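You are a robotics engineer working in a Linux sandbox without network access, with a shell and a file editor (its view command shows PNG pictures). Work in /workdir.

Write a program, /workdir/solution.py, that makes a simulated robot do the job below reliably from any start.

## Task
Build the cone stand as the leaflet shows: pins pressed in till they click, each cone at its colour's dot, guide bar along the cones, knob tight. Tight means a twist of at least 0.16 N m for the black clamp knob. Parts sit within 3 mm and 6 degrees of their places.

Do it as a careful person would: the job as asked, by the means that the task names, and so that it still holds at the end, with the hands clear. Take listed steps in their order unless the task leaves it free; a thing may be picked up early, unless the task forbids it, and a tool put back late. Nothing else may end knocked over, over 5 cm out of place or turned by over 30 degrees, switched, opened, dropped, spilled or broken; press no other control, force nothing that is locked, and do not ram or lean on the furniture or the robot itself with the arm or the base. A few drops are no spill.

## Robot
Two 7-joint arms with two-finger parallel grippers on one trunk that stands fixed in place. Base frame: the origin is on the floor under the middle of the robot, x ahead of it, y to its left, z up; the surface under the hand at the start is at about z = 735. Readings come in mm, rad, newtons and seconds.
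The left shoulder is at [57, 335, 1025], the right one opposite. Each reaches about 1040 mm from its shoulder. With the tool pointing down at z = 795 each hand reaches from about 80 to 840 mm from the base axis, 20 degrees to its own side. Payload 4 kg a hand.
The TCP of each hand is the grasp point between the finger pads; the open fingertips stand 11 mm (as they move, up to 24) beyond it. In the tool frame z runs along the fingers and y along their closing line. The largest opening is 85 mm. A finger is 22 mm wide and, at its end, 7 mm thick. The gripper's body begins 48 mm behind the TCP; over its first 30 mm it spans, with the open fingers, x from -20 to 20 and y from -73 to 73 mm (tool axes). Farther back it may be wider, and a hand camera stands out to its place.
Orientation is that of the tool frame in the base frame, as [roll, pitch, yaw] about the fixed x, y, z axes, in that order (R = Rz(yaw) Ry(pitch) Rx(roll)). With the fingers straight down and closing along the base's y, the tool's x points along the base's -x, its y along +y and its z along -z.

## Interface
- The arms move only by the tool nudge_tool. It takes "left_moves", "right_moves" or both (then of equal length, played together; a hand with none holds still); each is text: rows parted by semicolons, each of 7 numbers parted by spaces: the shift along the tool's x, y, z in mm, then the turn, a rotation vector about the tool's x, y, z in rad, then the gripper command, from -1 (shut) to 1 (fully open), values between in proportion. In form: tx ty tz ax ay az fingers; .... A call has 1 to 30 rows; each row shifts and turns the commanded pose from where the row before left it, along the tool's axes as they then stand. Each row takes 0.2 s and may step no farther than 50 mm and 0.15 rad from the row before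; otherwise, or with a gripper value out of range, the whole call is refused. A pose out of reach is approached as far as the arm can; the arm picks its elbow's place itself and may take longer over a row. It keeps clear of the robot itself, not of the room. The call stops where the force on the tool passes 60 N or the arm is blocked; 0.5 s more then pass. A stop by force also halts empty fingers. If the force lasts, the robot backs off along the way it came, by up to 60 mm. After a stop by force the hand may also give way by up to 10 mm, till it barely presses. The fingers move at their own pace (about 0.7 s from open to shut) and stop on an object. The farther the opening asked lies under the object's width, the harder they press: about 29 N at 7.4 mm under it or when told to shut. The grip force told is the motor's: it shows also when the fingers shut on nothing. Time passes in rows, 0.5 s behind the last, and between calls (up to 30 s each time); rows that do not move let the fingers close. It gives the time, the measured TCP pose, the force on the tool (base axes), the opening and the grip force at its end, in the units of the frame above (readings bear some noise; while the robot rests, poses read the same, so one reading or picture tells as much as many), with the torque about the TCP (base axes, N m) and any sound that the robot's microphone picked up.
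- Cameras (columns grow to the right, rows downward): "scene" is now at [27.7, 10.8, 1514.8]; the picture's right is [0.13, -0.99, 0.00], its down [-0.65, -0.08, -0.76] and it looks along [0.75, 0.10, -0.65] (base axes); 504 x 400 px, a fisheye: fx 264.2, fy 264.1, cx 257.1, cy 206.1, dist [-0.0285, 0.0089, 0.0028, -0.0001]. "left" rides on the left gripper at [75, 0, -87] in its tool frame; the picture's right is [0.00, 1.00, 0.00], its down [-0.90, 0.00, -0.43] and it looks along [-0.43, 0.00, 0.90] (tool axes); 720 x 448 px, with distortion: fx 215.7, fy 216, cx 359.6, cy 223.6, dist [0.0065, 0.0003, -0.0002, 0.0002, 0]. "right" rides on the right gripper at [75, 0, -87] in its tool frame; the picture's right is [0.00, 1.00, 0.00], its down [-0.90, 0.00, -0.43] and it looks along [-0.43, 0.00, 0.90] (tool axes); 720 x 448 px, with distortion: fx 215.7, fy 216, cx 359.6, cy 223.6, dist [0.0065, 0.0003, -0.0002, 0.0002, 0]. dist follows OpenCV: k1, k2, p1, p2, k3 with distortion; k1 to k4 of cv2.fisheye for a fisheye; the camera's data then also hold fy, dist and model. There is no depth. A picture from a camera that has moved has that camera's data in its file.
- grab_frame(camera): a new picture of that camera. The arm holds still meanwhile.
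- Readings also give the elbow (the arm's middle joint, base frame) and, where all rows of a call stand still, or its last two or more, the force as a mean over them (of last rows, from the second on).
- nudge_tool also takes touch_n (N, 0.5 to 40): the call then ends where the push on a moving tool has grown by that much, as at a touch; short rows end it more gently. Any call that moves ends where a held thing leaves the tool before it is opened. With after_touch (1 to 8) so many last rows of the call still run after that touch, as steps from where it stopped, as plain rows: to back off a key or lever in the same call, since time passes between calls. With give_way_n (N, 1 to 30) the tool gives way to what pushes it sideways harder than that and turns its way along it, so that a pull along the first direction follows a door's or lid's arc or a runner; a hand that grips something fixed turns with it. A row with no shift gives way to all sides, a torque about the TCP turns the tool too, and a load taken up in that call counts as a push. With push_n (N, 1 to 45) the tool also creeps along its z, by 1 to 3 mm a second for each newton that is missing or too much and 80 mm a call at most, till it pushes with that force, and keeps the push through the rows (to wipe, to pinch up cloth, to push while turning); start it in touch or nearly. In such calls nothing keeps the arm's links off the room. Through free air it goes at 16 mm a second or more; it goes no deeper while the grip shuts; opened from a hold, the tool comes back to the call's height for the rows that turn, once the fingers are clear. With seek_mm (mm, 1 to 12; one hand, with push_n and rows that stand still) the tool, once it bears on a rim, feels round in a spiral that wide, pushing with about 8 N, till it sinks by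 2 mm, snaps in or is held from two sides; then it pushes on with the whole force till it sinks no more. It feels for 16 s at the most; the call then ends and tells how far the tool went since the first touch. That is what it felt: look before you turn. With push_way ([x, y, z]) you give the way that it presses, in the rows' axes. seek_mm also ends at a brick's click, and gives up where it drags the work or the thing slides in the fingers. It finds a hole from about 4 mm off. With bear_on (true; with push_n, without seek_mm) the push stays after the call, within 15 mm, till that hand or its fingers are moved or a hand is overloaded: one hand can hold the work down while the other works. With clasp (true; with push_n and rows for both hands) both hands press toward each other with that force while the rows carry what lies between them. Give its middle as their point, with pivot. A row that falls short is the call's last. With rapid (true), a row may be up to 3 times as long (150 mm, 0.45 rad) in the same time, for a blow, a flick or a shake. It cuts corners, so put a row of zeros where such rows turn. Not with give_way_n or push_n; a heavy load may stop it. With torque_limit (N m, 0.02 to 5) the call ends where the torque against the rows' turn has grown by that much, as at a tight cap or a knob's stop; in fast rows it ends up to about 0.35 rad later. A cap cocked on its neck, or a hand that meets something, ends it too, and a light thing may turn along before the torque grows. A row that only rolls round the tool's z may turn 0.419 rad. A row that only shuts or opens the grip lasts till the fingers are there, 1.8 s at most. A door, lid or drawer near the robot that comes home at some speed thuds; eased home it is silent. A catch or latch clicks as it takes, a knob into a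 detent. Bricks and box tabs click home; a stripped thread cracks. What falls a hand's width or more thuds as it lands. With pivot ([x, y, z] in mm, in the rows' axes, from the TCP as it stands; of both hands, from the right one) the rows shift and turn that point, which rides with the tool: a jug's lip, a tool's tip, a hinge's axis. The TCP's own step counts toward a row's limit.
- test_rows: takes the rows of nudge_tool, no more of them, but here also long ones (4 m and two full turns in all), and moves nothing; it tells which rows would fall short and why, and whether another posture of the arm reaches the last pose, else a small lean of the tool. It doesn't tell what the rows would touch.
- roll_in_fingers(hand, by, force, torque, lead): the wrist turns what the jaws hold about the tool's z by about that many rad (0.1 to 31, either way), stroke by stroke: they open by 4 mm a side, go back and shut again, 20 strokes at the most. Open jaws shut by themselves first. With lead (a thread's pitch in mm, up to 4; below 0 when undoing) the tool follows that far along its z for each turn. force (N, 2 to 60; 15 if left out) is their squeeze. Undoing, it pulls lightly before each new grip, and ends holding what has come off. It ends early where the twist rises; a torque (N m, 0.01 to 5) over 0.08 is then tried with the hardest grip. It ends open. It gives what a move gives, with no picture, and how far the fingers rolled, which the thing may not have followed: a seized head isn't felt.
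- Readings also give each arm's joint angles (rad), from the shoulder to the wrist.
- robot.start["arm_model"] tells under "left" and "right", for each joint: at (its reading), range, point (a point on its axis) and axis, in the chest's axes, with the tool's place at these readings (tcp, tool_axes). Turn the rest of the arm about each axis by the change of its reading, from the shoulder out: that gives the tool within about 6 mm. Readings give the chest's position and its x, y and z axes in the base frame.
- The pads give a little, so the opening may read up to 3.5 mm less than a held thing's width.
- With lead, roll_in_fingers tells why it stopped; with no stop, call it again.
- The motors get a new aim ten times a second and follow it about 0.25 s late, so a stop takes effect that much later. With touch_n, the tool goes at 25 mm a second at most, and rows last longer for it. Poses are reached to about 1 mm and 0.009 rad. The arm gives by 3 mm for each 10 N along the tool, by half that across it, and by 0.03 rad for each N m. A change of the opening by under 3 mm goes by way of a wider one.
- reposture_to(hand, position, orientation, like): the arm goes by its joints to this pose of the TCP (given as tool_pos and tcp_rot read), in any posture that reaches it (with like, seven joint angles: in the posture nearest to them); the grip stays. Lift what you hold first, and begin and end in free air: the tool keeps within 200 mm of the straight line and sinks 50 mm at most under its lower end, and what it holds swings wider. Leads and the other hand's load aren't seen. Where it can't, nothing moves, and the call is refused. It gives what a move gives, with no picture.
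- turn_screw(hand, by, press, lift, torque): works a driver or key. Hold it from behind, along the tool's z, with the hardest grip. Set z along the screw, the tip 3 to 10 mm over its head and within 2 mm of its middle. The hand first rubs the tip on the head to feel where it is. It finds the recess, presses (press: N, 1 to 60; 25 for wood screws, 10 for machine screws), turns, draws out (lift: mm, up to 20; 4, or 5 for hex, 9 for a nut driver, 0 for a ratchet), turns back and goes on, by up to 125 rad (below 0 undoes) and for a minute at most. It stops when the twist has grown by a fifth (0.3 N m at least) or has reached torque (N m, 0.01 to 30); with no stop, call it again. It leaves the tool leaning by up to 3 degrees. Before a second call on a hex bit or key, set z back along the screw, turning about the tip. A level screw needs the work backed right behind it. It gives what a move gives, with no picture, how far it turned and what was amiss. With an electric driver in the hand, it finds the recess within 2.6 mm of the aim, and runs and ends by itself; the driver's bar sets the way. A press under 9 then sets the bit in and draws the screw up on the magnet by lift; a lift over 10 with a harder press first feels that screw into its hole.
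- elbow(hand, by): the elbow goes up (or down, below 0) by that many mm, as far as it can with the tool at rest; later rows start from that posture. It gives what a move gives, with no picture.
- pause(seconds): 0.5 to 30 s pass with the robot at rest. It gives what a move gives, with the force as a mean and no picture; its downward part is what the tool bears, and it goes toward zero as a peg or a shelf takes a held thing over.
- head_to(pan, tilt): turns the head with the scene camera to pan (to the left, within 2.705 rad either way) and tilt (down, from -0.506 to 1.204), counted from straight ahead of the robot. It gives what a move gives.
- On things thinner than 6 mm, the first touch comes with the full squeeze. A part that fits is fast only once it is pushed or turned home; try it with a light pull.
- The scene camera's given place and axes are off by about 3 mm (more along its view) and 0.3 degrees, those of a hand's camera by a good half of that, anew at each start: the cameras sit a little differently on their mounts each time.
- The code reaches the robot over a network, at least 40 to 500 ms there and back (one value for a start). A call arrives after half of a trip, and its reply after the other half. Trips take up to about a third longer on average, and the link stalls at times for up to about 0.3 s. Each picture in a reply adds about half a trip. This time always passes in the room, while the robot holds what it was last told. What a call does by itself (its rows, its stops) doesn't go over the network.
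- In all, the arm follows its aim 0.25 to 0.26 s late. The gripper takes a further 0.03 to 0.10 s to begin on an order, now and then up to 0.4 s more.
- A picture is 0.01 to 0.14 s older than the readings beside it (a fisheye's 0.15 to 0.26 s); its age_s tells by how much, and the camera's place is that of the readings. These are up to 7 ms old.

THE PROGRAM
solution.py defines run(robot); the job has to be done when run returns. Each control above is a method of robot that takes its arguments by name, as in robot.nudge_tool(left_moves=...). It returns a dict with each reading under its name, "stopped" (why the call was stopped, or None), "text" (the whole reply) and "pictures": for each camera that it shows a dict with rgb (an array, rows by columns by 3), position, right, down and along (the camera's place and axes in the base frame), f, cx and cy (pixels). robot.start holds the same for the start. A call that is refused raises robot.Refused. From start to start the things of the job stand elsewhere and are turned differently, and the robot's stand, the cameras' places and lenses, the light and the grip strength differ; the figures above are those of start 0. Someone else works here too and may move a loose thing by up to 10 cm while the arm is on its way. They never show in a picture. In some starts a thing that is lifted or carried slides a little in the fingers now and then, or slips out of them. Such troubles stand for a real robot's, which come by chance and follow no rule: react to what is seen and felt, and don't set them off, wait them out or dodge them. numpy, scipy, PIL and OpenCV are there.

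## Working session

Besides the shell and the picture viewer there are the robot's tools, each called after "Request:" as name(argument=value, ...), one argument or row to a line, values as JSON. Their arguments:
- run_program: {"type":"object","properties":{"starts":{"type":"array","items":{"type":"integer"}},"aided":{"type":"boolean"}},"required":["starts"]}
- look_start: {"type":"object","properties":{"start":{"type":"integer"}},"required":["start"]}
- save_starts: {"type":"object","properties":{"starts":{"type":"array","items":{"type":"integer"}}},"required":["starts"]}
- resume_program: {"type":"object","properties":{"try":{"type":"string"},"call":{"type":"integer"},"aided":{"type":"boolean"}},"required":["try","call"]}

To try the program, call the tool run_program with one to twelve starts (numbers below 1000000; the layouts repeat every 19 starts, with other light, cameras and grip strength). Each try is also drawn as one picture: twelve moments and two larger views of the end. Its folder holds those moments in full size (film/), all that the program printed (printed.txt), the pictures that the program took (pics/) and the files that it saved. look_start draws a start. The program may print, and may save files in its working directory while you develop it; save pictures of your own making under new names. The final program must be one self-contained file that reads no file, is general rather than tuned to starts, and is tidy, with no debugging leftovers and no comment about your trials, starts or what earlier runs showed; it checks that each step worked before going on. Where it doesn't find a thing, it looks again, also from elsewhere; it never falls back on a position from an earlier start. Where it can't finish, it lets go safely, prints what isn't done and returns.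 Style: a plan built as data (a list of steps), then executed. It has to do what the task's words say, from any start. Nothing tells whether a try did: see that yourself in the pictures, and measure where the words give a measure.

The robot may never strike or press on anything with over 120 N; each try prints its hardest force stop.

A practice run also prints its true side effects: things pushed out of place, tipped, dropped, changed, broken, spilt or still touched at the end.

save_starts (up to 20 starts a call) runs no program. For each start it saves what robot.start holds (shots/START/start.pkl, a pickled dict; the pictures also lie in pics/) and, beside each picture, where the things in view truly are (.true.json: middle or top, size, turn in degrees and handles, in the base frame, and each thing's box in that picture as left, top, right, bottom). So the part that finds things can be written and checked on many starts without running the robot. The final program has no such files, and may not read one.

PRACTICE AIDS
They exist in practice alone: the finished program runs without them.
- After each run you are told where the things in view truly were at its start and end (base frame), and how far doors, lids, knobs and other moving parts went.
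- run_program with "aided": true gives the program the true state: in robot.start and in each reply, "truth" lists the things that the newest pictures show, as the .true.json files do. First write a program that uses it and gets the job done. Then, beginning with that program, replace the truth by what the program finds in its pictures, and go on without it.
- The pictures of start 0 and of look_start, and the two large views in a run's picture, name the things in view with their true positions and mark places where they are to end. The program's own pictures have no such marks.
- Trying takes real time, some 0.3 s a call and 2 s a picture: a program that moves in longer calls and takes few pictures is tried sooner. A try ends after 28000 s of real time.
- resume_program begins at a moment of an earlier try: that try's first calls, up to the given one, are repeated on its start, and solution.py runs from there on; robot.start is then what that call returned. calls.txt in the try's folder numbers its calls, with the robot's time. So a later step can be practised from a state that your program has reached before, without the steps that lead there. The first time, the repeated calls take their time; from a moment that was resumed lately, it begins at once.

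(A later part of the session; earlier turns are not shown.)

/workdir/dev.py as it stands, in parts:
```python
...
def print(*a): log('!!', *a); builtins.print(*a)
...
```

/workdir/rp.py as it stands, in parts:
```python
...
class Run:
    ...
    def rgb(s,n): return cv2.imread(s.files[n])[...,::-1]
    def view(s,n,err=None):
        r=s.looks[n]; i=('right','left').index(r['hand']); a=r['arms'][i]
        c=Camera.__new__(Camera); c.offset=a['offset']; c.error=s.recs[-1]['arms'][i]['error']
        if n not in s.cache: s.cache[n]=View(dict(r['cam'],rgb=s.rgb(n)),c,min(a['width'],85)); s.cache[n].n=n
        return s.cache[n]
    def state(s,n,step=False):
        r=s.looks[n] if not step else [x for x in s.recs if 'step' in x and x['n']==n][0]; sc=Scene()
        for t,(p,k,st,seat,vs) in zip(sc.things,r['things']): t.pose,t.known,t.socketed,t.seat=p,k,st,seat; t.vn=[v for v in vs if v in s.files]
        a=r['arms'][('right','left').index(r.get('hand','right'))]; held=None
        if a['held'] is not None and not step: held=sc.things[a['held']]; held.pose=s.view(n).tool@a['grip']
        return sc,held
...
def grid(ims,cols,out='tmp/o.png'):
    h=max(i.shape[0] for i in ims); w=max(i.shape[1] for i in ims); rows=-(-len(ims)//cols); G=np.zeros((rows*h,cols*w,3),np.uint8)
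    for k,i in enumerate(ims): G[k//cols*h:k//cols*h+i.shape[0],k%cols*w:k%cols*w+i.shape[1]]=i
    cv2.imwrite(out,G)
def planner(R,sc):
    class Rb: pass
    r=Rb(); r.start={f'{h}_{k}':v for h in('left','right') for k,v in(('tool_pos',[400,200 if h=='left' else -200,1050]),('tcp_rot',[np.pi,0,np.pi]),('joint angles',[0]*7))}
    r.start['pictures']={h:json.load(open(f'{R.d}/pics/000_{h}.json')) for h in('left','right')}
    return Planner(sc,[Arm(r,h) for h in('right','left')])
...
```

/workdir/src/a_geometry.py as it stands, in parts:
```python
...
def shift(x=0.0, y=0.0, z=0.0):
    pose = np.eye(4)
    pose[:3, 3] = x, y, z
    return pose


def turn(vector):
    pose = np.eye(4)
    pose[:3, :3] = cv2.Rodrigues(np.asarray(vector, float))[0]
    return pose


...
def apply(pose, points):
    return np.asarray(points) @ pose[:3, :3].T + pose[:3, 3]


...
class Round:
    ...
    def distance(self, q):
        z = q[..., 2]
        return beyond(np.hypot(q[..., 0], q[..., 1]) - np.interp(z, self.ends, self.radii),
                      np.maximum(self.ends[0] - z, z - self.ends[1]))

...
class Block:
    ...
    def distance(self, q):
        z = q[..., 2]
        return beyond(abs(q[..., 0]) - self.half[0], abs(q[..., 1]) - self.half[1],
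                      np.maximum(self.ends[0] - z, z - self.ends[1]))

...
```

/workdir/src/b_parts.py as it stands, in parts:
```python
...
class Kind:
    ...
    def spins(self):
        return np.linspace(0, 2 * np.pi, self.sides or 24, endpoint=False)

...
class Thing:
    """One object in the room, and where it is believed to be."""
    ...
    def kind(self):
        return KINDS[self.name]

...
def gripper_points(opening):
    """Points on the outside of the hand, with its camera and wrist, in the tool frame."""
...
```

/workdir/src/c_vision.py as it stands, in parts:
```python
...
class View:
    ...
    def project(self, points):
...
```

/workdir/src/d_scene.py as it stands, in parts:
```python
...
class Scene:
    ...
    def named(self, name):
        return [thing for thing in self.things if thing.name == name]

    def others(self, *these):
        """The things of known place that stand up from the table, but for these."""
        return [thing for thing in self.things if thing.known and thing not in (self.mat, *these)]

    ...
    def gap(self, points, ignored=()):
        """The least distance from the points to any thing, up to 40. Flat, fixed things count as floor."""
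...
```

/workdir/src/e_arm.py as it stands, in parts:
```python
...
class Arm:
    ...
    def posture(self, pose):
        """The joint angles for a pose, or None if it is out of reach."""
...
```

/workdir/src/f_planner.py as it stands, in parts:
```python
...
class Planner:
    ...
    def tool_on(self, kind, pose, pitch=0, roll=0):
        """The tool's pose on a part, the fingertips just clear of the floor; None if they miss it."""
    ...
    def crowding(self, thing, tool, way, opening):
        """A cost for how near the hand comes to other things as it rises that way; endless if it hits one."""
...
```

```bash
cd /workdir && grep -vE 'repost|look (left|right)|confirm_base True' runs/020_start27/log.txt | sed -n '/== pin/,$p' | cut -c1-190 | head -150
```

```text
== pin at +135 mm call 38 clock 95.6 real 618
  first_move pin [360.2  65.7 786. ] 0.0 right z[ -0.  -0. -10.] x[ 5.   8.7 -0. ]
  first_move pin [360.2  65.7 786. ] 0.0 right z[ -0.  -0. -10.] x[ 5.   8.7 -0. ]
   39 +31.9 r rows2 [0. 0. 0.] g26  @[ 311.4 -435.4 1035. ] F[-0.2 -0.6 -0.5] w25.8/0.1 
  confirm pin True [360.3  66.3 786. ] t0.0 0.57
  first_move pin [360.3  66.3 786. ] 0.0 right z[ -0.  -0. -10.] x[ 5.   8.7 -0. ]
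   47 +3.5 r rows14 [ 0.  0. 54.] g26 touch_n=4.5 @[360.3  66.7 814.2] F[0.6 0.2 0. ] w25.8/0.0 
  confirm pin True [360.   66.2 786. ] t0.0 0.51
   49 +1.5 r rows2 [0. 0. 0.] g0  @[360.2  66.6 815.3] F[-0.2  0.   0.2] w12.2/38.7 
   50 +2.8 r rows11 [  0.   0. -54.] g0 touch_n=8.0 @[360.1  66.  868.6] F[ 0.5 -0.8 -1. ] w12.2/38.6 
DRILL pin 130 0
   52 +1.3 r rows2 [0. 0. 0.] g24  @[363.1  72.5 929.7] F[ 0.6 -0.6  0.7] w23.5/0.0  heard: thud
   53 +1.4 r rows2 [0. 0. 0.] g0  @[363.1  72.5 929.7] F[ 0.1 -0.7 -0.8] w0.0/31.2 
   54 +1.7 r rows5 [0. 0. 0.] g0  @[363.1  72.5 929.7] F[0.5 0.  0.4] w0.0/31.0 
!! pin at +135 mm: the pin slipped out of the right hand
  find pin False [362.1  70.9 901.6] t2.7 0.00
  find pin True [356.7  47.1 767. ] t90.0 ERR [  -3.3 -156.9  -19. ] t0 0.50
PULL [356.7  47.1 767. ] [-0.4 -0.9  0. ]
!! pin at +135 mm: the pin by its ends can't be reached from above
  find pin False [356.7  47.1 767. ] t90.0 0.00
  find pin True [356.8  47.2 767. ] t90.0 ERR [  -3.2 -156.8  -19. ] t0 0.51
  first_move pin [356.8  47.2 767. ] 23.7 left z[ -0.  -0. -10.] x[-3.6 -9.3  0. ] stage [396.4 277.5 747. ] [0. 1. 0.]
  first_move pin [356.8  47.2 767. ] 23.7 left z[ -0.  -0. -10.] x[-3.6 -9.3  0. ] stage [396.4 277.5 747. ] [0. 1. 0.]
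   93 +25.5 l rows2 [0. 0. 0.] g26  @[390.8  48.3 852.2] F[ 0.8 -0.7  0. ] w25.9/0.0 
  confirm pin True [356.7  47.  767. ] t90.0 0.49
  first_move pin [356.7  47.  767. ] 23.2 left z[ 0.6  6.9 -7.2] x[-4.3 -6.3 -6.5]
   102 +2.7 l rows10 [26.8  0.  29.7] g26 touch_n=4.5 @[349.3  22.9 776. ] F[ 0.9 -0.8  0.3] w25.9/0.1 
  confirm pin True [356.4  46.9 767. ] t90.0 ERR [  -3.6 -157.1  -19. ] t0 0.68
   104 +5.8 l rows2 [0. 0. 0.] g0  @[349.4  22.7 776.1] F[ 0.5 -0.5  0.2] w12.1/39.4 
   105 +2.3 l rows8 [-25.   10.  -27.7] g0 touch_n=8.0 @[350.8  22.8 814.3] F[ 1.2 -0.5 -1.4] w12.1/38.8 
  held_pose pin d[0. 0. 0.] 0.0 0.42>0.42 [540.2 -95.  818. ] t0.2
   112 +3.2 l rows13 [-34.2   0.   30.8] g0 touch_n=4.5 @[534.6 -89.6 816.4] F[ 0.4 -0.9 -1.4] w12.1/38.9 stopped in row 10 (left hand): the force on the tool changed
  lower (0, 0) h7.5 miss [ 1.1 -1.5]
   113 +3.1 l rows15 [-22.4  -0.   19.9] g0 touch_n=22.0 @[534.9 -89.5 811. ] F[ 0.7 -1.2 -0.4] w12.1/38.9 stopped in row 12 (left hand): the force on the tool changed heard: snap
   114 +1.3 l rows2 [0. 0. 0.] g26  @[533.  -88.7 811.5] F[ 0.2  0.6 -0.4] w26.5/0.1 
   115 +2.0 l rows7 [ 23.    0.2 -22.2] g26 touch_n=8.0 @[532.5 -87.8 843. ] F[-0.7 -0.2 -0.2] w26.5/0.1 
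== pin at +55 mm call 115 clock 368.7 real 1121
  first_move pin [360.3 111.7 786. ] 0.0 right z[ -0.  -0. -10.] x[ 5.   8.7 -0. ]
  first_move pin [360.3 111.7 786. ] 0.0 right z[ -0.  -0. -10.] x[ 5.   8.7 -0. ]
   116 +4.6 r rows2 [0. 0. 0.] g26  @[ 312.  -436.1 1035.1] F[ 0.6 -0.3  0.3] w26.0/0.1 
  confirm pin True [360.2 112.  786. ] t0.0 0.56
  first_move pin [360.2 112.  786. ] 0.0 right z[ -0.  -0. -10.] x[ 5.   8.7 -0. ]
   124 +5.3 r rows14 [ 0.3 -0.2 54. ] g26 touch_n=4.5 @[360.8 111.8 814.5] F[0.  0.  0.1] w26.0/0.0 
  confirm pin True [360.4 112.2 786. ] t0.0 0.56
   126 +1.5 r rows2 [0. 0. 0.] g0  @[360.9 111.9 814.8] F[ 0.1 -0.4 -0.2] w12.2/39.2 
   127 +2.9 r rows11 [  0.   0. -54.] g0 touch_n=8.0 @[360.3 112.  868.5] F[ 1.  -0.8 -0.2] w12.2/38.6 
DRILL pin 0 0
   129 +1.2 r rows2 [0. 0. 0.] g24  @[360.7 110.2 869.3] F[-0.6 -0.3 -0.1] w23.5/0.1 
   130 +1.3 r rows2 [0. 0. 0.] g0  @[360.7 110.2 869.2] F[ 0.3 -1.  -0.3] w0.0/31.6 
   131 +1.6 r rows5 [0. 0. 0.] g0  @[360.7 110.2 869.3] F[0.3 0.6 0.5] w0.0/30.9 
!! pin at +55 mm: the pin slipped out of the right hand
   137 +1.7 l rows2 [0. 0. 0.] g85  @[309.4  41.1 955.3] F[ 0.   1.3 -0.3] w85.0/0.1 
  find pin False [359.8 111.6 840.8] t3.2 ERR [ -0.2 -92.4  54.8] t0 0.00
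   148 +1.9 r rows2 [0. 0. 0.] g85  @[454.2 -42.8 852.4] F[ 0.  -0.6 -0.1] w85.2/0.0 
  find pin False [359.8 111.6 840.8] t3.2 0.00
  find pin False [359.8 111.6 840.8] t3.2 0.00
  find pin False [359.8 111.6 840.8] t3.2 0.00
  find pin False [359.8 111.6 840.8] t3.2 ERR [ -0.2 -92.4  54.8] t0 0.00
  find pin False [359.8 111.6 840.8] t3.2 ERR [ -0.2 -92.4  54.8] t0 0.00
  find pin False [359.8 111.6 840.8] t3.2 ERR [ -0.2 -92.4  54.8] t0 0.00
  find pin False [359.8 111.6 840.8] t3.2 ERR [ -0.2 -92.4  54.8] t0 0.00
  first_move pin [360.3 157.7 786. ] 0.0 right z[ -0.  -0. -10.] x[ 5.   8.7 -0. ]
  first_move pin [360.3 157.7 786. ] 0.0 right z[ -0.  -0. -10.] x[ 5.   8.7 -0. ]
   253 +23.8 r rows2 [0. 0. 0.] g26  @[ 311.7 -435.7 1034.8] F[ 0.   0.  -0.3] w26.5/0.1 
  confirm pin True [360.2 158.3 786. ] t0.0 0.55
  first_move pin [360.2 158.3 786. ] 0.0 right z[ -0.  -0. -10.] x[ 5.   8.7 -0. ]
   261 +5.3 r rows14 [ 0.4 -0.4 54. ] g26 touch_n=4.5 @[359.7 157.5 813.9] F[ 0.  -0.2  0.7] w26.5/0.1 
  confirm pin True [360.3 158.3 786. ] t0.0 ERR [  0.3 -45.7   0. ] t0 0.58
   263 +1.5 r rows2 [0. 0. 0.] g0  @[359.8 157.5 814.2] F[ 0.4 -0.6 -0.1] w12.3/38.8 
   264 +2.8 r rows11 [  0.   0. -54.] g0 touch_n=8.0 @[360.2 157.4 869. ] F[ 0.1 -0.1 -0.8] w12.3/39.3 
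DRILL pin 130 0
   266 +1.2 r rows2 [0. 0. 0.] g24  @[356.8 158.2 930.3] F[ 0.3 -0.1 -0.6] w23.5/0.1  heard: thud
   267 +1.4 r rows2 [0. 0. 0.] g0  @[356.8 158.2 930.2] F[-0.1 -1.  -1.3] w0.0/31.4 
   268 +1.7 r rows5 [0. 0. 0.] g0  @[356.8 158.2 930.2] F[-0.1  0.1  0.5] w0.0/30.7 
!! pin at +55 mm: the pin slipped out of the right hand
  find pin False [359.8 111.6 840.8] t3.2 ERR [ -1.2 -92.4  54.8] t0 0.00
  find pin False [359.8 111.6 840.8] t3.2 ERR [ -1.2 -92.4  54.8] t0 0.00
  find pin False [359.8 111.6 840.8] t3.2 ERR [ -1.2 -92.4  54.8] t0 0.00
  find pin False [359.8 111.6 840.8] t3.2 ERR [ -1.2 -92.4  54.8] t0 0.00
   318 +1.8 r rows2 [0. 0. 0.] g85  @[425.5 -95.7 999.7] F[ 0.2  0.1 -0.5] w85.4/0.1 
  find pin True [467.8 216.2 747. ] t90.0 ERR [106.8  12.2 -39. ] t0 0.60
  find pin False [357.3 159.4 902.3] t0.8 ERR [ -3.7 -44.6 116.3] t0 0.00
  find pin False [357.3 159.4 902.3] t0.8 0.00
  find pin False [357.3 159.4 902.3] t0.8 0.00
  find pin False [357.3 159.4 902.3] t0.8 0.00
  find pin False [357.3 159.4 902.3] t0.8 ERR [ -3.7 -44.6 116.3] t0 0.00
  find pin False [357.3 159.4 902.3] t0.8 ERR [ -3.7 -44.6 116.3] t0 0.00
  find pin False [357.3 159.4 902.3] t0.8 ERR [ -3.7 -44.6 116.3] t0 0.00
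  find pin False [357.3 159.4 902.3] t0.8 ERR [ -3.7 -44.6 116.3] t0 0.00
PULL [467.8 216.2 747. ] [ 0.6 -0.8  0. ]
!! pin at +55 mm: the pin by its ends can't be reached from above
  find pin False [467.8 216.2 747. ] t90.0 0.00
  find pin False [467.8 216.2 747. ] t90.0 ERR [106.8  12.2 -39. ] t0 0.00
  find pin False [467.8 216.2 747. ] t90.0 ERR [106.8  12.2 -39. ] t0 0.00
  find pin True [466.9 214.5 747. ] t90.0 ERR [105.9  10.5 -39. ] t0 0.49
  find pin False [357.3 159.4 902.3] t0.8 ERR [ -3.7 -44.6 116.3] t0 0.00
  find pin False [357.3 159.4 902.3] t0.8 ERR [ -3.7 -44.6 116.3] t0 0.00
  find pin False [357.3 159.4 902.3] t0.8 ERR [ -3.7 -44.6 116.3] t0 0.00
  find pin False [357.3 159.4 902.3] t0.8 ERR [ -3.7 -44.6 116.3] t0 0.00
  find pin False [357.3 159.4 902.3] t0.8 ERR [ -3.7 -44.6 116.3] t0 0.00
  find pin False [357.3 159.4 902.3] t0.8 ERR [ -3.7 -44.6 116.3] t0 0.00
  find pin False [357.3 159.4 902.3] t0.8 ERR [ -3.7 -44.6 116.3] t0 0.00
  find pin False [357.3 159.4 902.3] t0.8 ERR [ -3.7 -44.6 116.3] t0 0.00
  first_move pin [466.9 214.5 747. ] 20.9 right z[-4.1  5.3 -7.4] x[-4.5  5.9  6.7] stage [335.2 -45.3 741. ] [0. 0. 1.]
  first_move pin [466.9 214.5 747. ] 20.9 right z[-4.1  5.3 -7.4] x[-4.5  5.9  6.7] stage [335.2 -45.3 741. ] [0. 0. 1.]
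   612 +27.5 r rows2 [0. 0. 0.] g26  @[ 354.8 -464.   826.1] F[-0.3 -0.6 -0.6] w26.5/0.0 
  confirm pin True [468.3 214.7 747. ] t90.0 ERR [107.3  10.7 -39. ] t0 0.56
  first_move pin [468.3 214.7 747. ] 21.7 right z[-3.8  5.5 -7.4] x[-4.2  6.1  6.7] stage [335.2 -45.3 741. ] [0. 0. 1.]
   619 +2.6 r rows10 [-26.7   0.   29.7] g26 touch_n=4.5 @[466.3 216.2 767.7] F[ 0.2  0.6 -0.4] w26.5/0.0 
  confirm pin True [467.6 215.2 747. ] t90.0 ERR [106.6  11.2 -39. ] t0 0.55
   621 +5.4 r rows2 [0. 0. 0.] g0  @[466.5 216.4 767.9] F[-0.9 -0.2 -0.3] w11.9/39.3 
   622 +2.3 r rows8 [ 26.7   0.  -29.7] g0 touch_n=8.0 @[466.7 216.  807. ] F[-0.3 -1.  -0.5] w11.9/38.6 
  held_pose pin d[0. 0. 0.] 0.0 0.30>0.30 [335.1 -44.6 807.2] t0.1
  confirm_base False [540.2  40.  751. ] t0.0 h-90.0 ERR [0.2 0.  0. ] t0 h-90.0 0.53
!! pin at +55 mm: the base is not where it was
  held_pose pin d[0. 0. 0.] 0.0 0.43>0.43 [335.7 -45.3 807.4] t0.2 ERR [ -25.3 -249.3   21.4] t0
   633 +3.1 r rows18 [51.9  0.  46.9] g0 touch_n=4.5 @[355.7 -39.8 776.1] F[-0.5 -0.8  0.8] w11.9/38.4 stopped in row 10 (right hand): the force on the tool change
   634 +1.2 r rows2 [0. 0. 0.] g26  @[355.6 -39.8 776.1] F[ 0.2 -0.2  0.1] w25.5/0.1 
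   635 +2.0 r rows7 [-22.8  -0.1 -20. ] g26 touch_n=8.0 @[355.1 -39.4 806.8] F[-0.2 -0.3  0. ] w25.5/0.0 
  confirm pin True [338.1 -44.3 778. ] t0.0 ERR [ -22.9 -248.3   -8. ] t0 0.54
  find base True [540.3  39.9 751. ] t0.0 h-89.9 ERR [ 0.3 -0.1  0. ] t0 h-90.0 0.93
  find pin False [357.3 159.4 902.3] t0.8 ERR [ -3.7 -44.6 116.3] t0 0.00
  find pin False [357.3 159.4 902.3] t0.8 ERR [ -3.7 -44.6 116.3] t0 0.00
  find pin False [357.3 159.4 902.3] t0.8 ERR [ -3.7 -44.6 116.3] t0 0.00
  find pin False [357.3 159.4 902.3] t0.8 0.00
   694 +1.6 r rows2 [0. 0. 0.] g85  @[425.5 -95.5 999.9] F[-0.1  0.   0.6] w84.7/0.1 
  find pin False [357.3 159.4 902.3] t0.8 ERR [ -3.7 -44.6 116.3] t0 0.00
  find pin False [357.3 159.4 902.3] t0.8 ERR [ -3.7 -44.6 116.3] t0 0.00
  find pin False [357.3 159.4 902.3] t0.8 ERR [ -3.7 -44.6 116.3] t0 0.00
  find pin False [357.3 159.4 902.3] t0.8 ERR [ -3.7 -44.6 116.3] t0 0.00
  first_move pin [338.1 -44.3 778. ] 0.0 right z[  0.   0. -10.] x[7.1 7.1 0. ]
  first_move pin [338.1 -44.3 778. ] 0.0 right z[  0.   0. -10.] x[7.1 7.1 0. ]
   758 +20.1 r rows2 [0. 0. 0.] g26  @[ 353.3 -463.7  826.3] F[ 0.5 -0.6  0.7] w25.4/0.0 
  find pin False [338.1 -44.3 778. ] t0.0 ERR [ -22.9 -248.3   -8. ] t0 0.00
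!! pin at +55 mm: the pin is not where it was
   766 +1.7 r rows2 [0. 0. 0.] g85  @[ 287.9 -114.1  954.9] F[ 0.5 -0.4  1. ] w85.4/0.1 
  find pin False [338.1 -44.3 778. ] t0.0 0.00
  find pin True [336.1 -45.  778. ] t0.0 0.50
  find pin False [357.3 159.4 902.3] t0.8 0.00
  find pin False [357.3 159.4 902.3] t0.8 0.00
  find pin False [357.3 159.4 902.3] t0.8 0.00
Traceback (most recent call last):
  File "solution.py", line 2037, in run
    try: _run(Spy(robot))
         ~~~~^^^^^^^^^^^^
  File "solution.py", line 1964, in run
    undone = list(dropwhile(fitter.attempt, PLAN))
  File "solution.py", line 2067, in <lambda>
    Fitter.attempt = lambda f, step: _att(f, step) or step.title.startswith('pin')
                                     ~~~~^^^^^^^^^
```

```bash
cd /workdir && cat src/b_parts.py && ls runs/020_start27 && grep -n 'thud' runs/020_start27/log.txt | cut -c1-150; grep -B3 -n 'PULL' runs/020_start27/log.txt | cut -c1-100
```

```text
# ---------------------------------------------------------------- the kit

TABLE_Z = 735.0
MAT_LENGTH, MAT_WIDTH, MAT_HEIGHT = 880.0, 380.0, 6.0
PIN_PLACES = (-135, -55, 55, 135)
DOT_OFFSET = -38
STOCK = {"rack": [("pin", shift(x, 0, 8)) for x in (-69, -23, 23, 69)],
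         "holder": [("lower mast", shift(-27, 0, 9)), ("upper mast", shift(27, 0, 9))]}
LEAFLET_LEAN = 30 * DEG
HUES = {"red": (0, 14), "yellow": (45, 14), "green": (115, 45), "blue": (228, 35)}


@dataclass(eq=False)
class Kind:
    """What is known of a part beforehand. Its origin is the middle of its foot."""
    shape: Shape
    sides: int = 0         # turns about its axis that look alike; 0 if it is round
    tone: str = ""         # "dark", "light", a colour, or "metal", which is grey when it lies
    rests: tuple = (0,)    # tilts, in degrees, in which it can lie on a table
    width: float = 0.0     # between the fingers
    hold: float = 0.0      # height on its axis at which it is gripped
    depth: float = 0.0     # how far the fingertips reach past that point
    entry: float = 0.0     # how far it slides onto or into the part that carries it
    caught: float = 0.0    # with no more than this to go, it is surely on or in that part
    catch: float = 1.3     # from how far aside it still finds its way there
    threaded: bool = False

    def spins(self):
        return np.linspace(0, 2 * np.pi, self.sides or 24, endpoint=False)

    def spun_like(self, pose, model):
        """Of the poses that look like the given one, that which is nearest to the model."""
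        angle = heading(inv(pose) @ model)
        return pose @ turn(Z * (angle - wrapped(angle, 2 * np.pi / self.sides) if self.sides else angle))


def leaflet_lines():
    rows = [line((-202, -1, z), (202, -1, z)) for z in (7, 94.5, 182)]
    return rows + [line((x, -1, 7), (x, -1, 262)) for x in (-202, -68, 68, 202)]


CONE = Shape([Round(23, 23, 0, 5), Round(27.5, 21, 5, 87.5), Round(12.7, 11.3, 87.5, 96)],
             [ring(18.5, 0)])
KINDS = {
    "mat": Kind(Shape([Block(MAT_LENGTH, MAT_WIDTH, 0, MAT_HEIGHT)], shaded=True), sides=2),
    "leaflet": Kind(Shape([Block(420, 2, 0, 297)], leaflet_lines()), sides=1),
    "base": Kind(Shape([Block(350, 96, 0, 20)],
                       [rectangle(10.5, 10.5, 20)] + [ring(4.2, 20, x) for x in PIN_PLACES]
                       + [ring(7, 20, x, DOT_OFFSET) for x in PIN_PLACES], shaded=True), sides=1),
    "rack": Kind(Shape([Block(184, 44, 0, 20)], shaded=True), sides=2),
    "holder": Kind(Shape([Block(104, 60, 0, 22)], shaded=True), sides=1),
    "pin": Kind(Shape([Round(4, 4, 0, 14), Round(6, 6, 14, 68), Round(6, 3.8, 68, 74)], soft=[0, 14, 68]),
                tone="metal", rests=(0, 90), width=12, hold=54, depth=12, entry=14, caught=10.5),
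    "pin by its ends": Kind(Shape([Block(12, 74, 0, 12)]), sides=2, width=71, hold=6, depth=4),
    "pad": Kind(Shape([Round(27.7, 27.7, 0, 12)], [ring(7.1, 12), ring(7.1, 0)]),
                tone="dark", width=56, hold=8, depth=6, entry=60, caught=30, catch=3),
    "insert": Kind(Shape([Round(17.5, 16.4, 0, 25), Round(16.4, 13.1, 25, 34)],
                         [ring(6.3, 34), ring(6.3, 0)], soft=[25]),
                   tone="light", rests=(0, 90, 180), width=35, hold=15, depth=12, entry=48, caught=24, catch=3),
    "lower mast": Kind(Shape([Block(10, 10, 0, 13), Block(18, 18, 13, 108)], [rectangle(10.5, 10.5, 108)]),
                       sides=4, tone="dark", rests=(0, 90), width=18, hold=88, depth=12, entry=13, caught=6),
    "upper mast": Kind(Shape([Block(10, 10, 0, 13), Block(14, 14, 13, 88), Block(10, 10, 88, 98.5),
                              Round(3, 3, 98.5, 111), Round(3, 1.8, 111, 112)], soft=[111]),
                       sides=4, tone="metal", rests=(0, 90), width=14, hold=72, depth=12, entry=13, caught=6),
    "bar": Kind(Shape([Block(300, 20, 0, 12)],
                      [rectangle(10.5, 10.5, 12)] + [ring(4.5, 12, x) for x in PIN_PLACES], shaded=True),
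                sides=2, width=20, hold=8, depth=6, entry=24, caught=6),
    "knob": Kind(Shape([Round(8.3, 8.3, 0, 7.5), Round(15.2, 15.2, 7.5, 16.5), Round(15.2, 13.7, 16.5, 18)],
                       soft=[7.5, 16.5, 18]),
                 tone="dark", rests=(0, 45, 90, 180), width=30.5, hold=12, depth=9, entry=6, caught=2,
                 threaded=True),
    **{colour + " cone": Kind(CONE, tone=colour, rests=(0, 94), width=49, hold=55, depth=9,
                              entry=48, caught=20, catch=3)
       for colour in HUES},
}


@dataclass(eq=False)
class Thing:
    """One object in the room, and where it is believed to be."""
    name: str
    pose: np.ndarray = None
    known: bool = False                          # if not, the pose is where it was last
    sockets: list = field(default_factory=list)  # poses in which a hole or a pin may keep it upright
    socketed: bool = False                       # it is in one of them
    seat: np.ndarray = None                      # its pose on the base, once it is built in
    views: list = field(default_factory=list)    # pictures of it since it last moved

    @property
    def kind(self):
        return KINDS[self.name]

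    @property
    def shape(self):
        return self.kind.shape

    @property
    def middle(self):
        return apply(self.pose, self.shape.middle)

    @property
    def loose(self):
        return self.kind.width > 0 and self.seat is None

    def distance(self, points):
        return self.shape.distance(apply(inv(self.pose), points))


# ---------------------------------------------------------------- the gripper

FULL_OPENING = 85.0
CAMERA_PLACE = np.array([75.0, 0.0, -87.0])
CAMERA_MOUNT = shift(*CAMERA_PLACE) @ turn(Z * 90 * DEG) @ turn(X * -25.5 * DEG)


def fingertip(opening):
    """How far the fingertips stand beyond the TCP."""
    return 11 + 0.935 * (np.sqrt(57.1 ** 2 - (opening / 2 - 4.9) ** 2) - 43)


def gripper_prisms(opening):
    """Fingers, links and palm in the tool frame, each as (x from, x to, corners in y and z)."""
    y, z = opening / 2, fingertip(opening)
    finger = [(y, z), (y + 7, z), (y + 17, z - 27), (y + 17, z - 38), (y, z - 38)]
    links = [(y + 1, z - 38), (y + 16, z - 37), (y + 31, z - 48), (68, -88), (6, -80)]
    prisms = [(-half, half, np.array(outline) * (side, 1))
              for half, outline in ((11, finger), (19, links)) for side in (-1, 1)]
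    return prisms + [(-37, 37, np.array([(-32, -62), (32, -62), (43, -88), (-43, -88)]))]


@lru_cache(maxsize=None)
def gripper_points(opening):
    """Points on the outside of the hand, with its camera and wrist, in the tool frame."""
    camera = (50, 100, np.array([(-63, -78), (63, -78), (63, -125), (-63, -125)]))
    points = [ring(48, z)[::3, :3] for z in range(-100, -380, -30)]
    for x0, x1, outline in gripper_prisms(opening) + [camera]:
        pitch = 5.5 if x1 < 15 else 11
        for a, b in zip(outline, np.roll(outline, 1, axis=0)):
            points.append([(x, *yz) for x in np.linspace(x0, x1, int((x1 - x0) / pitch) + 1)
                           for yz in np.linspace(a, b, int(norm(b - a) / pitch) + 1, endpoint=False)])
    return np.vstack(points)


calls.txt
film
film.png
log.txt
pics
printed.txt
rec.pkl
solution.py
82:   52 +1.3 r rows2 [0. 0. 0.] g24  @[363.1  72.5 929.7] F[ 0.6 -0.6  0.7] w23.5/0.0  heard: thud
333:   266 +1.2 r rows2 [0. 0. 0.] g24  @[356.8 158.2 930.3] F[ 0.3 -0.1 -0.6] w23.5/0.1  heard: thud
105-   73 +1.0 l repost e[-0.2  0.1 -0.3] dj0.02 j7=-0.7 @[392.4  47.4 851.9] F[ 0.4  0.2 -0.5] w85.
106-   74 look left
107-  find pin True [356.7  47.1 767. ] t90.0 ERR [  -3.3 -156.9  -19. ] t0 0.50
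108:PULL [356.7  47.1 767. ] [-0.4 -0.9  0. ]
--
537-   457 +1.4 l repost e[-0.4 -0.1  0.4] dj0.04 j7=-1.3 @[755.5 337.4 826.6] F[-1.  -0.1  0.2] w85
538-   458 look left
539-  find pin False [357.3 159.4 902.3] t0.8 ERR [ -3.7 -44.6 116.3] t0 0.00
540:PULL [467.8 216.2 747. ] [ 0.6 -0.8  0. ]
```

```bash
cd /workdir && cat src/a_geometry.py; cat ed.py; cat t7.py
```

```text
"""Builds the overlock cone stand as its leaflet shows.

The parts are found by fitting their outlines to pictures of the hand cameras.
PLAN lists the steps; each is carried out, checked, and repeated if need be.
Lengths are in mm, angles in rad, forces in N. A pose is a 4 x 4 matrix.
"""
from contextlib import suppress
from dataclasses import dataclass, field, replace
from functools import lru_cache
from itertools import dropwhile, pairwise, permutations, product
from operator import attrgetter, itemgetter

import cv2
import numpy as np
from numpy.linalg import inv, norm
from scipy.spatial.transform import Rotation


class Trouble(Exception):
    """Something didn't go as it should."""


# ---------------------------------------------------------------- geometry

X, Y, Z = np.eye(3)
DEG = np.pi / 180


def shift(x=0.0, y=0.0, z=0.0):
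    pose = np.eye(4)
    pose[:3, 3] = x, y, z
    return pose


def turn(vector):
    pose = np.eye(4)
    pose[:3, :3] = cv2.Rodrigues(np.asarray(vector, float))[0]
    return pose


def turn_vector(pose):
    return Rotation.from_matrix(pose[:3, :3]).as_rotvec()


def apply(pose, points):
    return np.asarray(points) @ pose[:3, :3].T + pose[:3, 3]


def about(point, motion):
    """The motion, made about the given point instead of the origin."""
    return shift(*point) @ motion @ shift(*-np.asarray(point))


def unit(vectors):
    return vectors / (norm(vectors, axis=-1, keepdims=True) + 1e-12)


def angle_between(a, b):
    return float(np.arccos(np.clip(unit(a) @ unit(b), -1, 1)))


def wrapped(angle, period=2 * np.pi):
    return (angle + period / 2) % period - period / 2


def heading(pose):
    return float(np.arctan2(pose[1, 0], pose[0, 0]))


def tilt(pose):
    return angle_between(pose[:3, 2], Z)


def apart(a, b):
    """The distance and the angle between two poses."""
    return norm(a[:3, 3] - b[:3, 3]), norm(turn_vector(inv(a) @ b))


def alike(a, b, distance, angle):
    return bool(np.all(np.array(apart(a, b)) < (distance, angle)))


# An edge is a row of six numbers: a point and the direction of the line there.

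def line(a, b, inset=0.0):
    a, b = np.array(a, float), np.array(b, float)
    length, way = norm(b - a) - 2 * inset, unit(b - a)
    count = max(2, int(1.6 * np.sqrt(length)))
    steps = inset + length * (np.arange(count) + 0.5) / count
    return np.hstack([a + steps[:, None] * way, np.tile(way, (count, 1))])


def ring(radius, z, x=0.0, y=0.0):
    angles = np.linspace(0, 2 * np.pi, 4 * int(1 + 1.9 * np.sqrt(radius)), endpoint=False)
    c, s = np.cos(angles), np.sin(angles)
    return np.column_stack([x + radius * c, y + radius * s, z + 0 * c, -s, c, 0 * c])


def corners(length, width, z, x=0.0):
    return [(x + i * length / 2, j * width / 2, z) for i, j in ((1, 1), (-1, 1), (-1, -1), (1, -1))]


def rectangle(length, width, z, x=0.0):
    c = corners(length, width, z, x)
    return np.vstack([line(c[i - 1], c[i], 0.07 * width) for i in range(4)])


def beyond(*gaps):
    """Signed distance from a solid, given how far a point is past each pair of its faces."""
    gaps = np.array(gaps)
    return norm(np.maximum(gaps, 0), axis=0) + np.minimum(gaps.max(axis=0), 0)


class Round:
    """A cylinder or a cut cone on the z axis."""

    def __init__(self, r0, r1, z0, z1):
        self.radii, self.ends = (r0, r1), (z0, z1)
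        self.edges = np.vstack([ring(r0, z0), ring(r1, z1)])

    def distance(self, q):
        z = q[..., 2]
        return beyond(np.hypot(q[..., 0], q[..., 1]) - np.interp(z, self.ends, self.radii),
                      np.maximum(self.ends[0] - z, z - self.ends[1]))

    def flanks(self, eye):
        """The two lines in which the side turns away from the eye."""
        (r0, r1), (z0, z1) = self.radii, self.ends
        cosine = (r0 + (r1 - r0) * (eye[2] - z0) / (z1 - z0)) / (np.hypot(*eye[:2]) + 1e-9)
        if abs(cosine) >= 1:
            return []
        angles = np.arctan2(eye[1], eye[0]) + np.arccos(cosine) * np.array([-1, 1])
        return [line((r0 * c, r0 * s, z0), (r1 * c, r1 * s, z1))
                for c, s in zip(np.cos(angles), np.sin(angles))]


class Block:
    """A box on the z axis."""

    def __init__(self, length, width, z0, z1):
        self.half, self.ends = (length / 2, width / 2), (z0, z1)
        posts = map(line, corners(length, width, z0), corners(length, width, z1))
        self.edges = np.vstack([rectangle(length, width, z1), rectangle(length, width, z0), *posts])

    def distance(self, q):
        z = q[..., 2]
        return beyond(abs(q[..., 0]) - self.half[0], abs(q[..., 1]) - self.half[1],
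                      np.maximum(self.ends[0] - z, z - self.ends[1]))

    def flanks(self, eye):
        return []


class Shape:
    """Solids stacked on one axis, with the holes and prints that show on them.

    A rim at a height in `soft` is rounded and shows only against the background.
    A `shaded` foot gives no sharp line at all.
    """

    SIGHT = np.array([-2, 0.8, 1.6, 3, 5, 8, 12, 17, 23, 30, 40, 52, 66, 82, 100])

    def __init__(self, solids, marks=(), soft=(), shaded=False):
        self.solids, self.soft = solids, soft
        rims = np.unique(np.vstack([solid.edges for solid in solids]), axis=0)
        self.points = rims[:, :3]
        self.edges = np.vstack([rims[rims[:, 2] > 0] if shaded else rims, *marks])
        self.height = self.points[:, 2].max()
        self.middle = Z * self.height / 2
        self.radius = norm(self.points - self.middle, axis=1).max()
        self.slender = self.height > 5 * np.ptp(self.points[:, 0])

    def distance(self, q):
        return np.min([solid.distance(q) for solid in self.solids], axis=0)

    def past_ends(self, pose):
        """The shifts that put a lying part past each of its ends, where a long edge would look the same."""
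        way = (self.height + 5) * pose[:3, 2] * (1, 1, 0)
        return [way, -way] if tilt(pose) > 50 * DEG else []

    def outline(self, pose, eye):
        """Points and directions of the lines that an eye sees of the shape."""
        eye = apply(inv(pose), eye)
        end_on = abs((unit(eye - self.edges[:, :3]) * self.edges[:, 3:]).sum(axis=1)) > 0.85
        rims = self.edges[~end_on] if isinstance(self.solids[0], Round) else self.edges
        edges = np.vstack([rims] + [flank for solid in self.solids for flank in solid.flanks(eye)])
        rays = edges[:, None, :3] + unit(eye - edges[:, None, :3]) * self.SIGHT[:, None]
        gaps = self.distance(rays)
        edges = edges[(gaps[:, 1:] > -0.12).all(axis=1) & ((gaps[:, 0] > 0) | ~np.isin(edges[:, 2], self.soft))]
        return apply(pose, edges[:, :3]), edges[:, 3:] @ pose[:3, :3].T


def sub(f,a,b):
    import glob
    f=glob.glob(f'/workdir/src/{f}*')[0]; s=open(f).read(); assert a in s,(f,a); open(f,'w').write(s.replace(a,b))
def between(f,a,b,new):
    import glob
    f=glob.glob(f'/workdir/src/{f}*')[0]; s=open(f).read(); i=s.index(a); j=s.index(b,i+1) if b else len(s); open(f,'w').write(s[:i]+new+s[j:])
# offline planner test on the survey data sets
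import time,sys
exec(open('solution.py').read())
from ds import *
np.set_printoptions(precision=1,suppress=True,linewidth=200)
P=pickle.load(open('tmp/poses.pkl','rb'))
class R: pass
Arm.strayed=lambda a:False
_route=Planner.route
def route(p,arm,goal):
    try: return _route(p,arm,goal)
    except Trouble:
        print('   from',arm.aim[:3,3],arm.aim[:3,2],arm.posture(arm.aim),'to',goal[:3,3],goal[:3,2],arm.posture(goal),arm.held and arm.held.name)
        _s=Planner.slack
        def slack(p,arm,stops): r=_s(p,arm,stops); print('     ',round(r,1),[(s[:3,3].round().tolist(),arm.posture(s) is not None) for s in stops[1:-1]]); return r
        Planner.slack=slack
        try: _route(p,arm,goal)
        finally: Planner.slack=_s
Planner.route=route
for d in [d for d in sorted(P) if not sys.argv[1:] or d[-2:] in sys.argv[1:]]:
    D=pickle.load(open(d+'/data.pkl','rb')); r=R(); r.start=D['start']; r.start['pictures']={h:json.load(open(f'{d}/pics/000_{h}.json')) for h in('left','right')}
    f=Fitter(r); sc=f.scene; f.dots={'yellow': -135, 'green': -55, 'red': 55, 'blue': 135}
    for t,p in zip(sc.things,P[d]): t.pose=p; t.known=True; t.socketed=t.name in('pin','lower mast','upper mast')
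    N=[0]
    def jump(a,g): a.aim=g; N[0]+=1; assert alike(a.pose_at(a.posture(g)),g,.01,.001)
    Arm.jump=jump
    print(d,sc.base.middle); t0=time.time()
    for st in PLAN:
        if st.action is not Fitter.install: continue
        name,place,h=st.arguments; seat=shift(f.dots.get(place,place),0,h); goal=sc.target(seat)
        try:
          for _ in range(5):
            t,gl=f.planner.next_to_move([t for t in sc.named(name) if t.loose],goal)
            m=f.planner.first_move(t,gl); c,g,stage=m.cost,m.grasp,m.stage; a=g.arm
            a.opening=t.kind.width+PLAY; f.travel(a,g.hover); a.held=t; a.grip=inv(g.pose)@t.pose
            g2=f.planner.delivery(a,goal if stage is None else stage,t.kind.entry+HOVER if stage is None else 30); f.travel(a,g2.hover)
            t1,t2=(angle_between(x.pose[:3,2],-Z)/DEG for x in(g,g2))
            if c>8 or stage is not None or max(t1,t2)>13: print('  ',st.title,t.name,t.middle,round(tilt(t.pose)/DEG),a.side,round(c,1),round(g.cost,1),round(g2.cost,1),'tilts',round(t1),round(t2),'' if stage is None else f'stage {stage[:3,3]} {stage[:3,2]}')
            t.pose=g2.pose@a.grip; a.held=None; t.socketed=False
            f.move(a,a.within_reach(shift(z=max(approach(t),t.kind.entry+HOVER))@g2.pose))
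            if stage is None: t.seat=seat; break
        except Trouble as e: print('  TROUBLE',st.title,e); [setattr(a,'held',None) for a in f.arms]
    print('  jumps',N[0],round(time.time()-t0))
```

```bash
cd /workdir && cat > tmp/d2.py <<'EOF'
exec(open('rp.py').read())
R=Run('020_start27')
for n in (74,458):
    sc,_=R.state(n); P=planner(R,sc)
    sc2,_=R.state(min(k for k in R.looks if k>n))
    pin=[t for t in sc2.named('pin') if abs(t.pose[2,2])<.15][0]; P=planner(R,sc2); sc=sc2
    middle=pin.middle; print(middle,[(t.name,t.middle.round(),round(t.distance(middle))) for t in sc.others(pin) if t.distance(middle)<90])
    poses = [shift(*middle - 6 * Z) @ turn(Z * np.arctan2(-x, y)) for x, y in (pin.pose[:2, 2], -pin.pose[:2, 2])]
    pose = max(poses, key=lambda pose: sc.gap(apply(pose, [25 * X]), [pin]))
    th=Thing("pin by its ends", pose)
    for x in (5,8):
        for spin in th.kind.spins():
            tool=P.tool_on(th.kind,pose@shift(x)@turn(Z*spin))
            if tool is None: print('None'); continue
            hand=apply(tool,gripper_points(85))
            print(tool[:3,3],[a.posture(tool) is not None for a in P.arms],P.crowding(th,tool,Z*30,85),[(t.name,round(t.distance(hand).min(),1)) for t in sc.others(pin) if t.distance(hand).min()<10])
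EOF
python - < tmp/d2.py | cut -c1-400
```

```text
[356.7  47.1 767. ] [('rack', array([360., 135., 751.]), 6), ('bar', array([431., -38., 747.]), 63), ('pin', array([360., 112., 786.]), 59)]
[352.1  48.9 778.9] [True, True] inf [('rack', np.float64(6.9)), ('pin', np.float64(-1.5))]
[352.1  48.9 778.9] [True, True] inf [('rack', np.float64(6.9)), ('pin', np.float64(-1.5))]
[349.3  49.9 778.9] [True, True] inf [('rack', np.float64(6.9)), ('pin', np.float64(-3.7))]
[349.3  49.9 778.9] [True, True] inf [('rack', np.float64(6.9)), ('pin', np.float64(-3.7))]
[467.8 216.2 747. ] [('base', array([540.,  40., 751.]), 24), ('rack', array([360., 135., 751.]), 85), ('insert', array([544., 265., 758.]), 74)]
None
None
None
None
```

View /workdir/runs/020_start27/film.png

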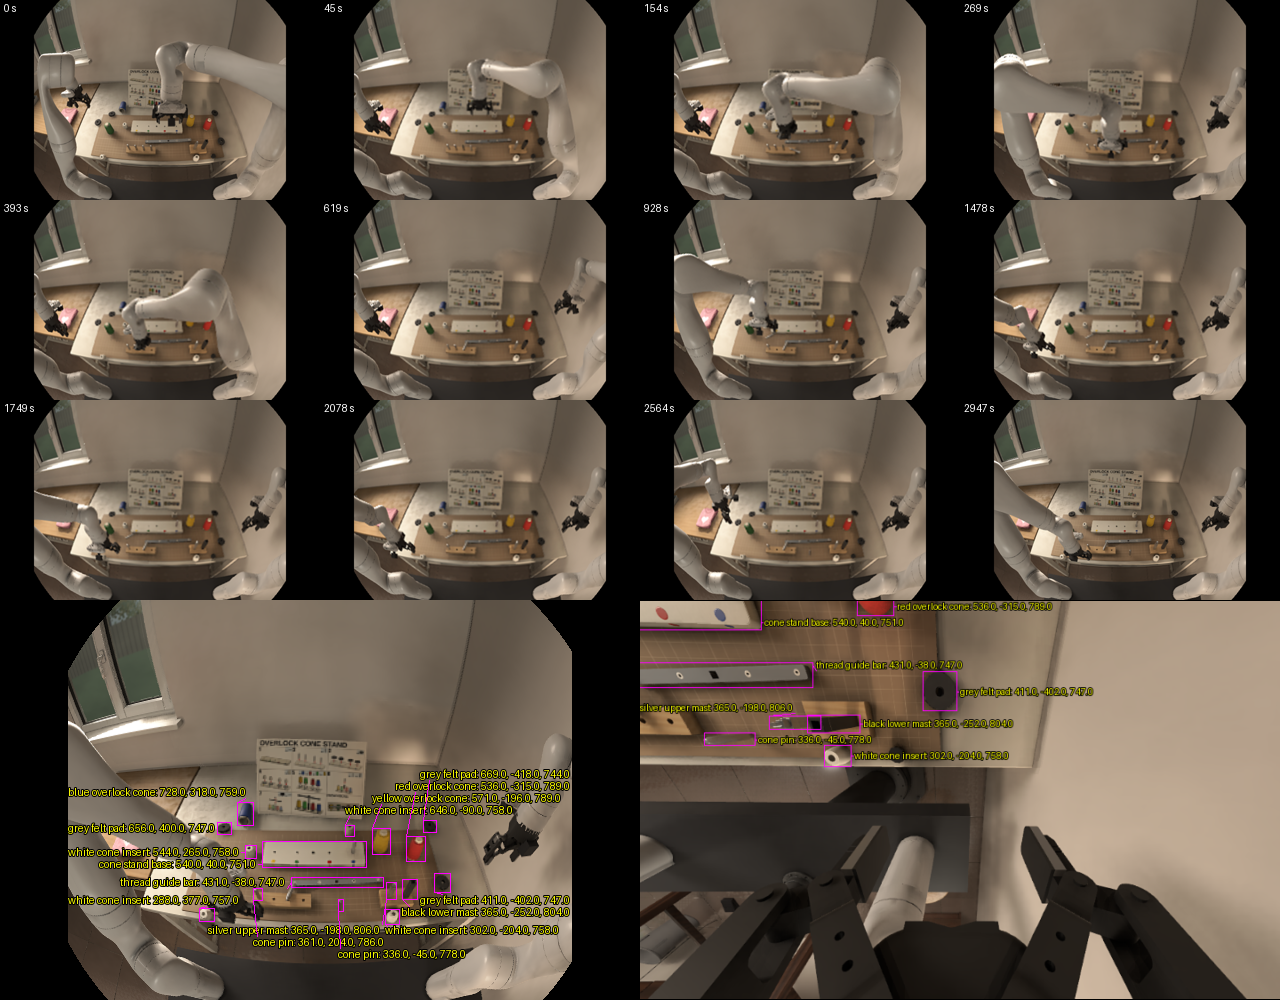

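```bash
cd /workdir && cat > tmp/d3.py <<'EOF'
exec(open('rp.py').read())
R=Run('020_start27'); ims=[]
ns=[n for n in sorted(R.looks) if 131<n<253]; print(ns)
for n in ns:
    v=R.view(n); c=v.project(np.array([[390,112,760.]]))[0]
    if 80<c[0]<640 and 60<c[1]<330 and len(ims)<8:
        c=c.astype(int); x0,y0=c[0]-80,c[1]-60
        im=cv2.resize(v.rgb[y0:y0+120,x0:x0+160,::-1],None,fx=2.5,fy=2.5,interpolation=cv2.INTER_CUBIC); cv2.putText(im,str(n),(3,14),0,.5,(0,0,255),1); ims.append(im)
grid(ims,4)
EOF
python - < tmp/d3.py | cut -c1-400
```

```text
[138, 140, 142, 149, 153, 157, 164, 168, 172, 176, 180, 184, 190, 192, 194, 196, 198, 200, 204, 206, 208, 210, 212, 214, 218, 222, 226, 231, 235, 239, 244, 248, 252]
```

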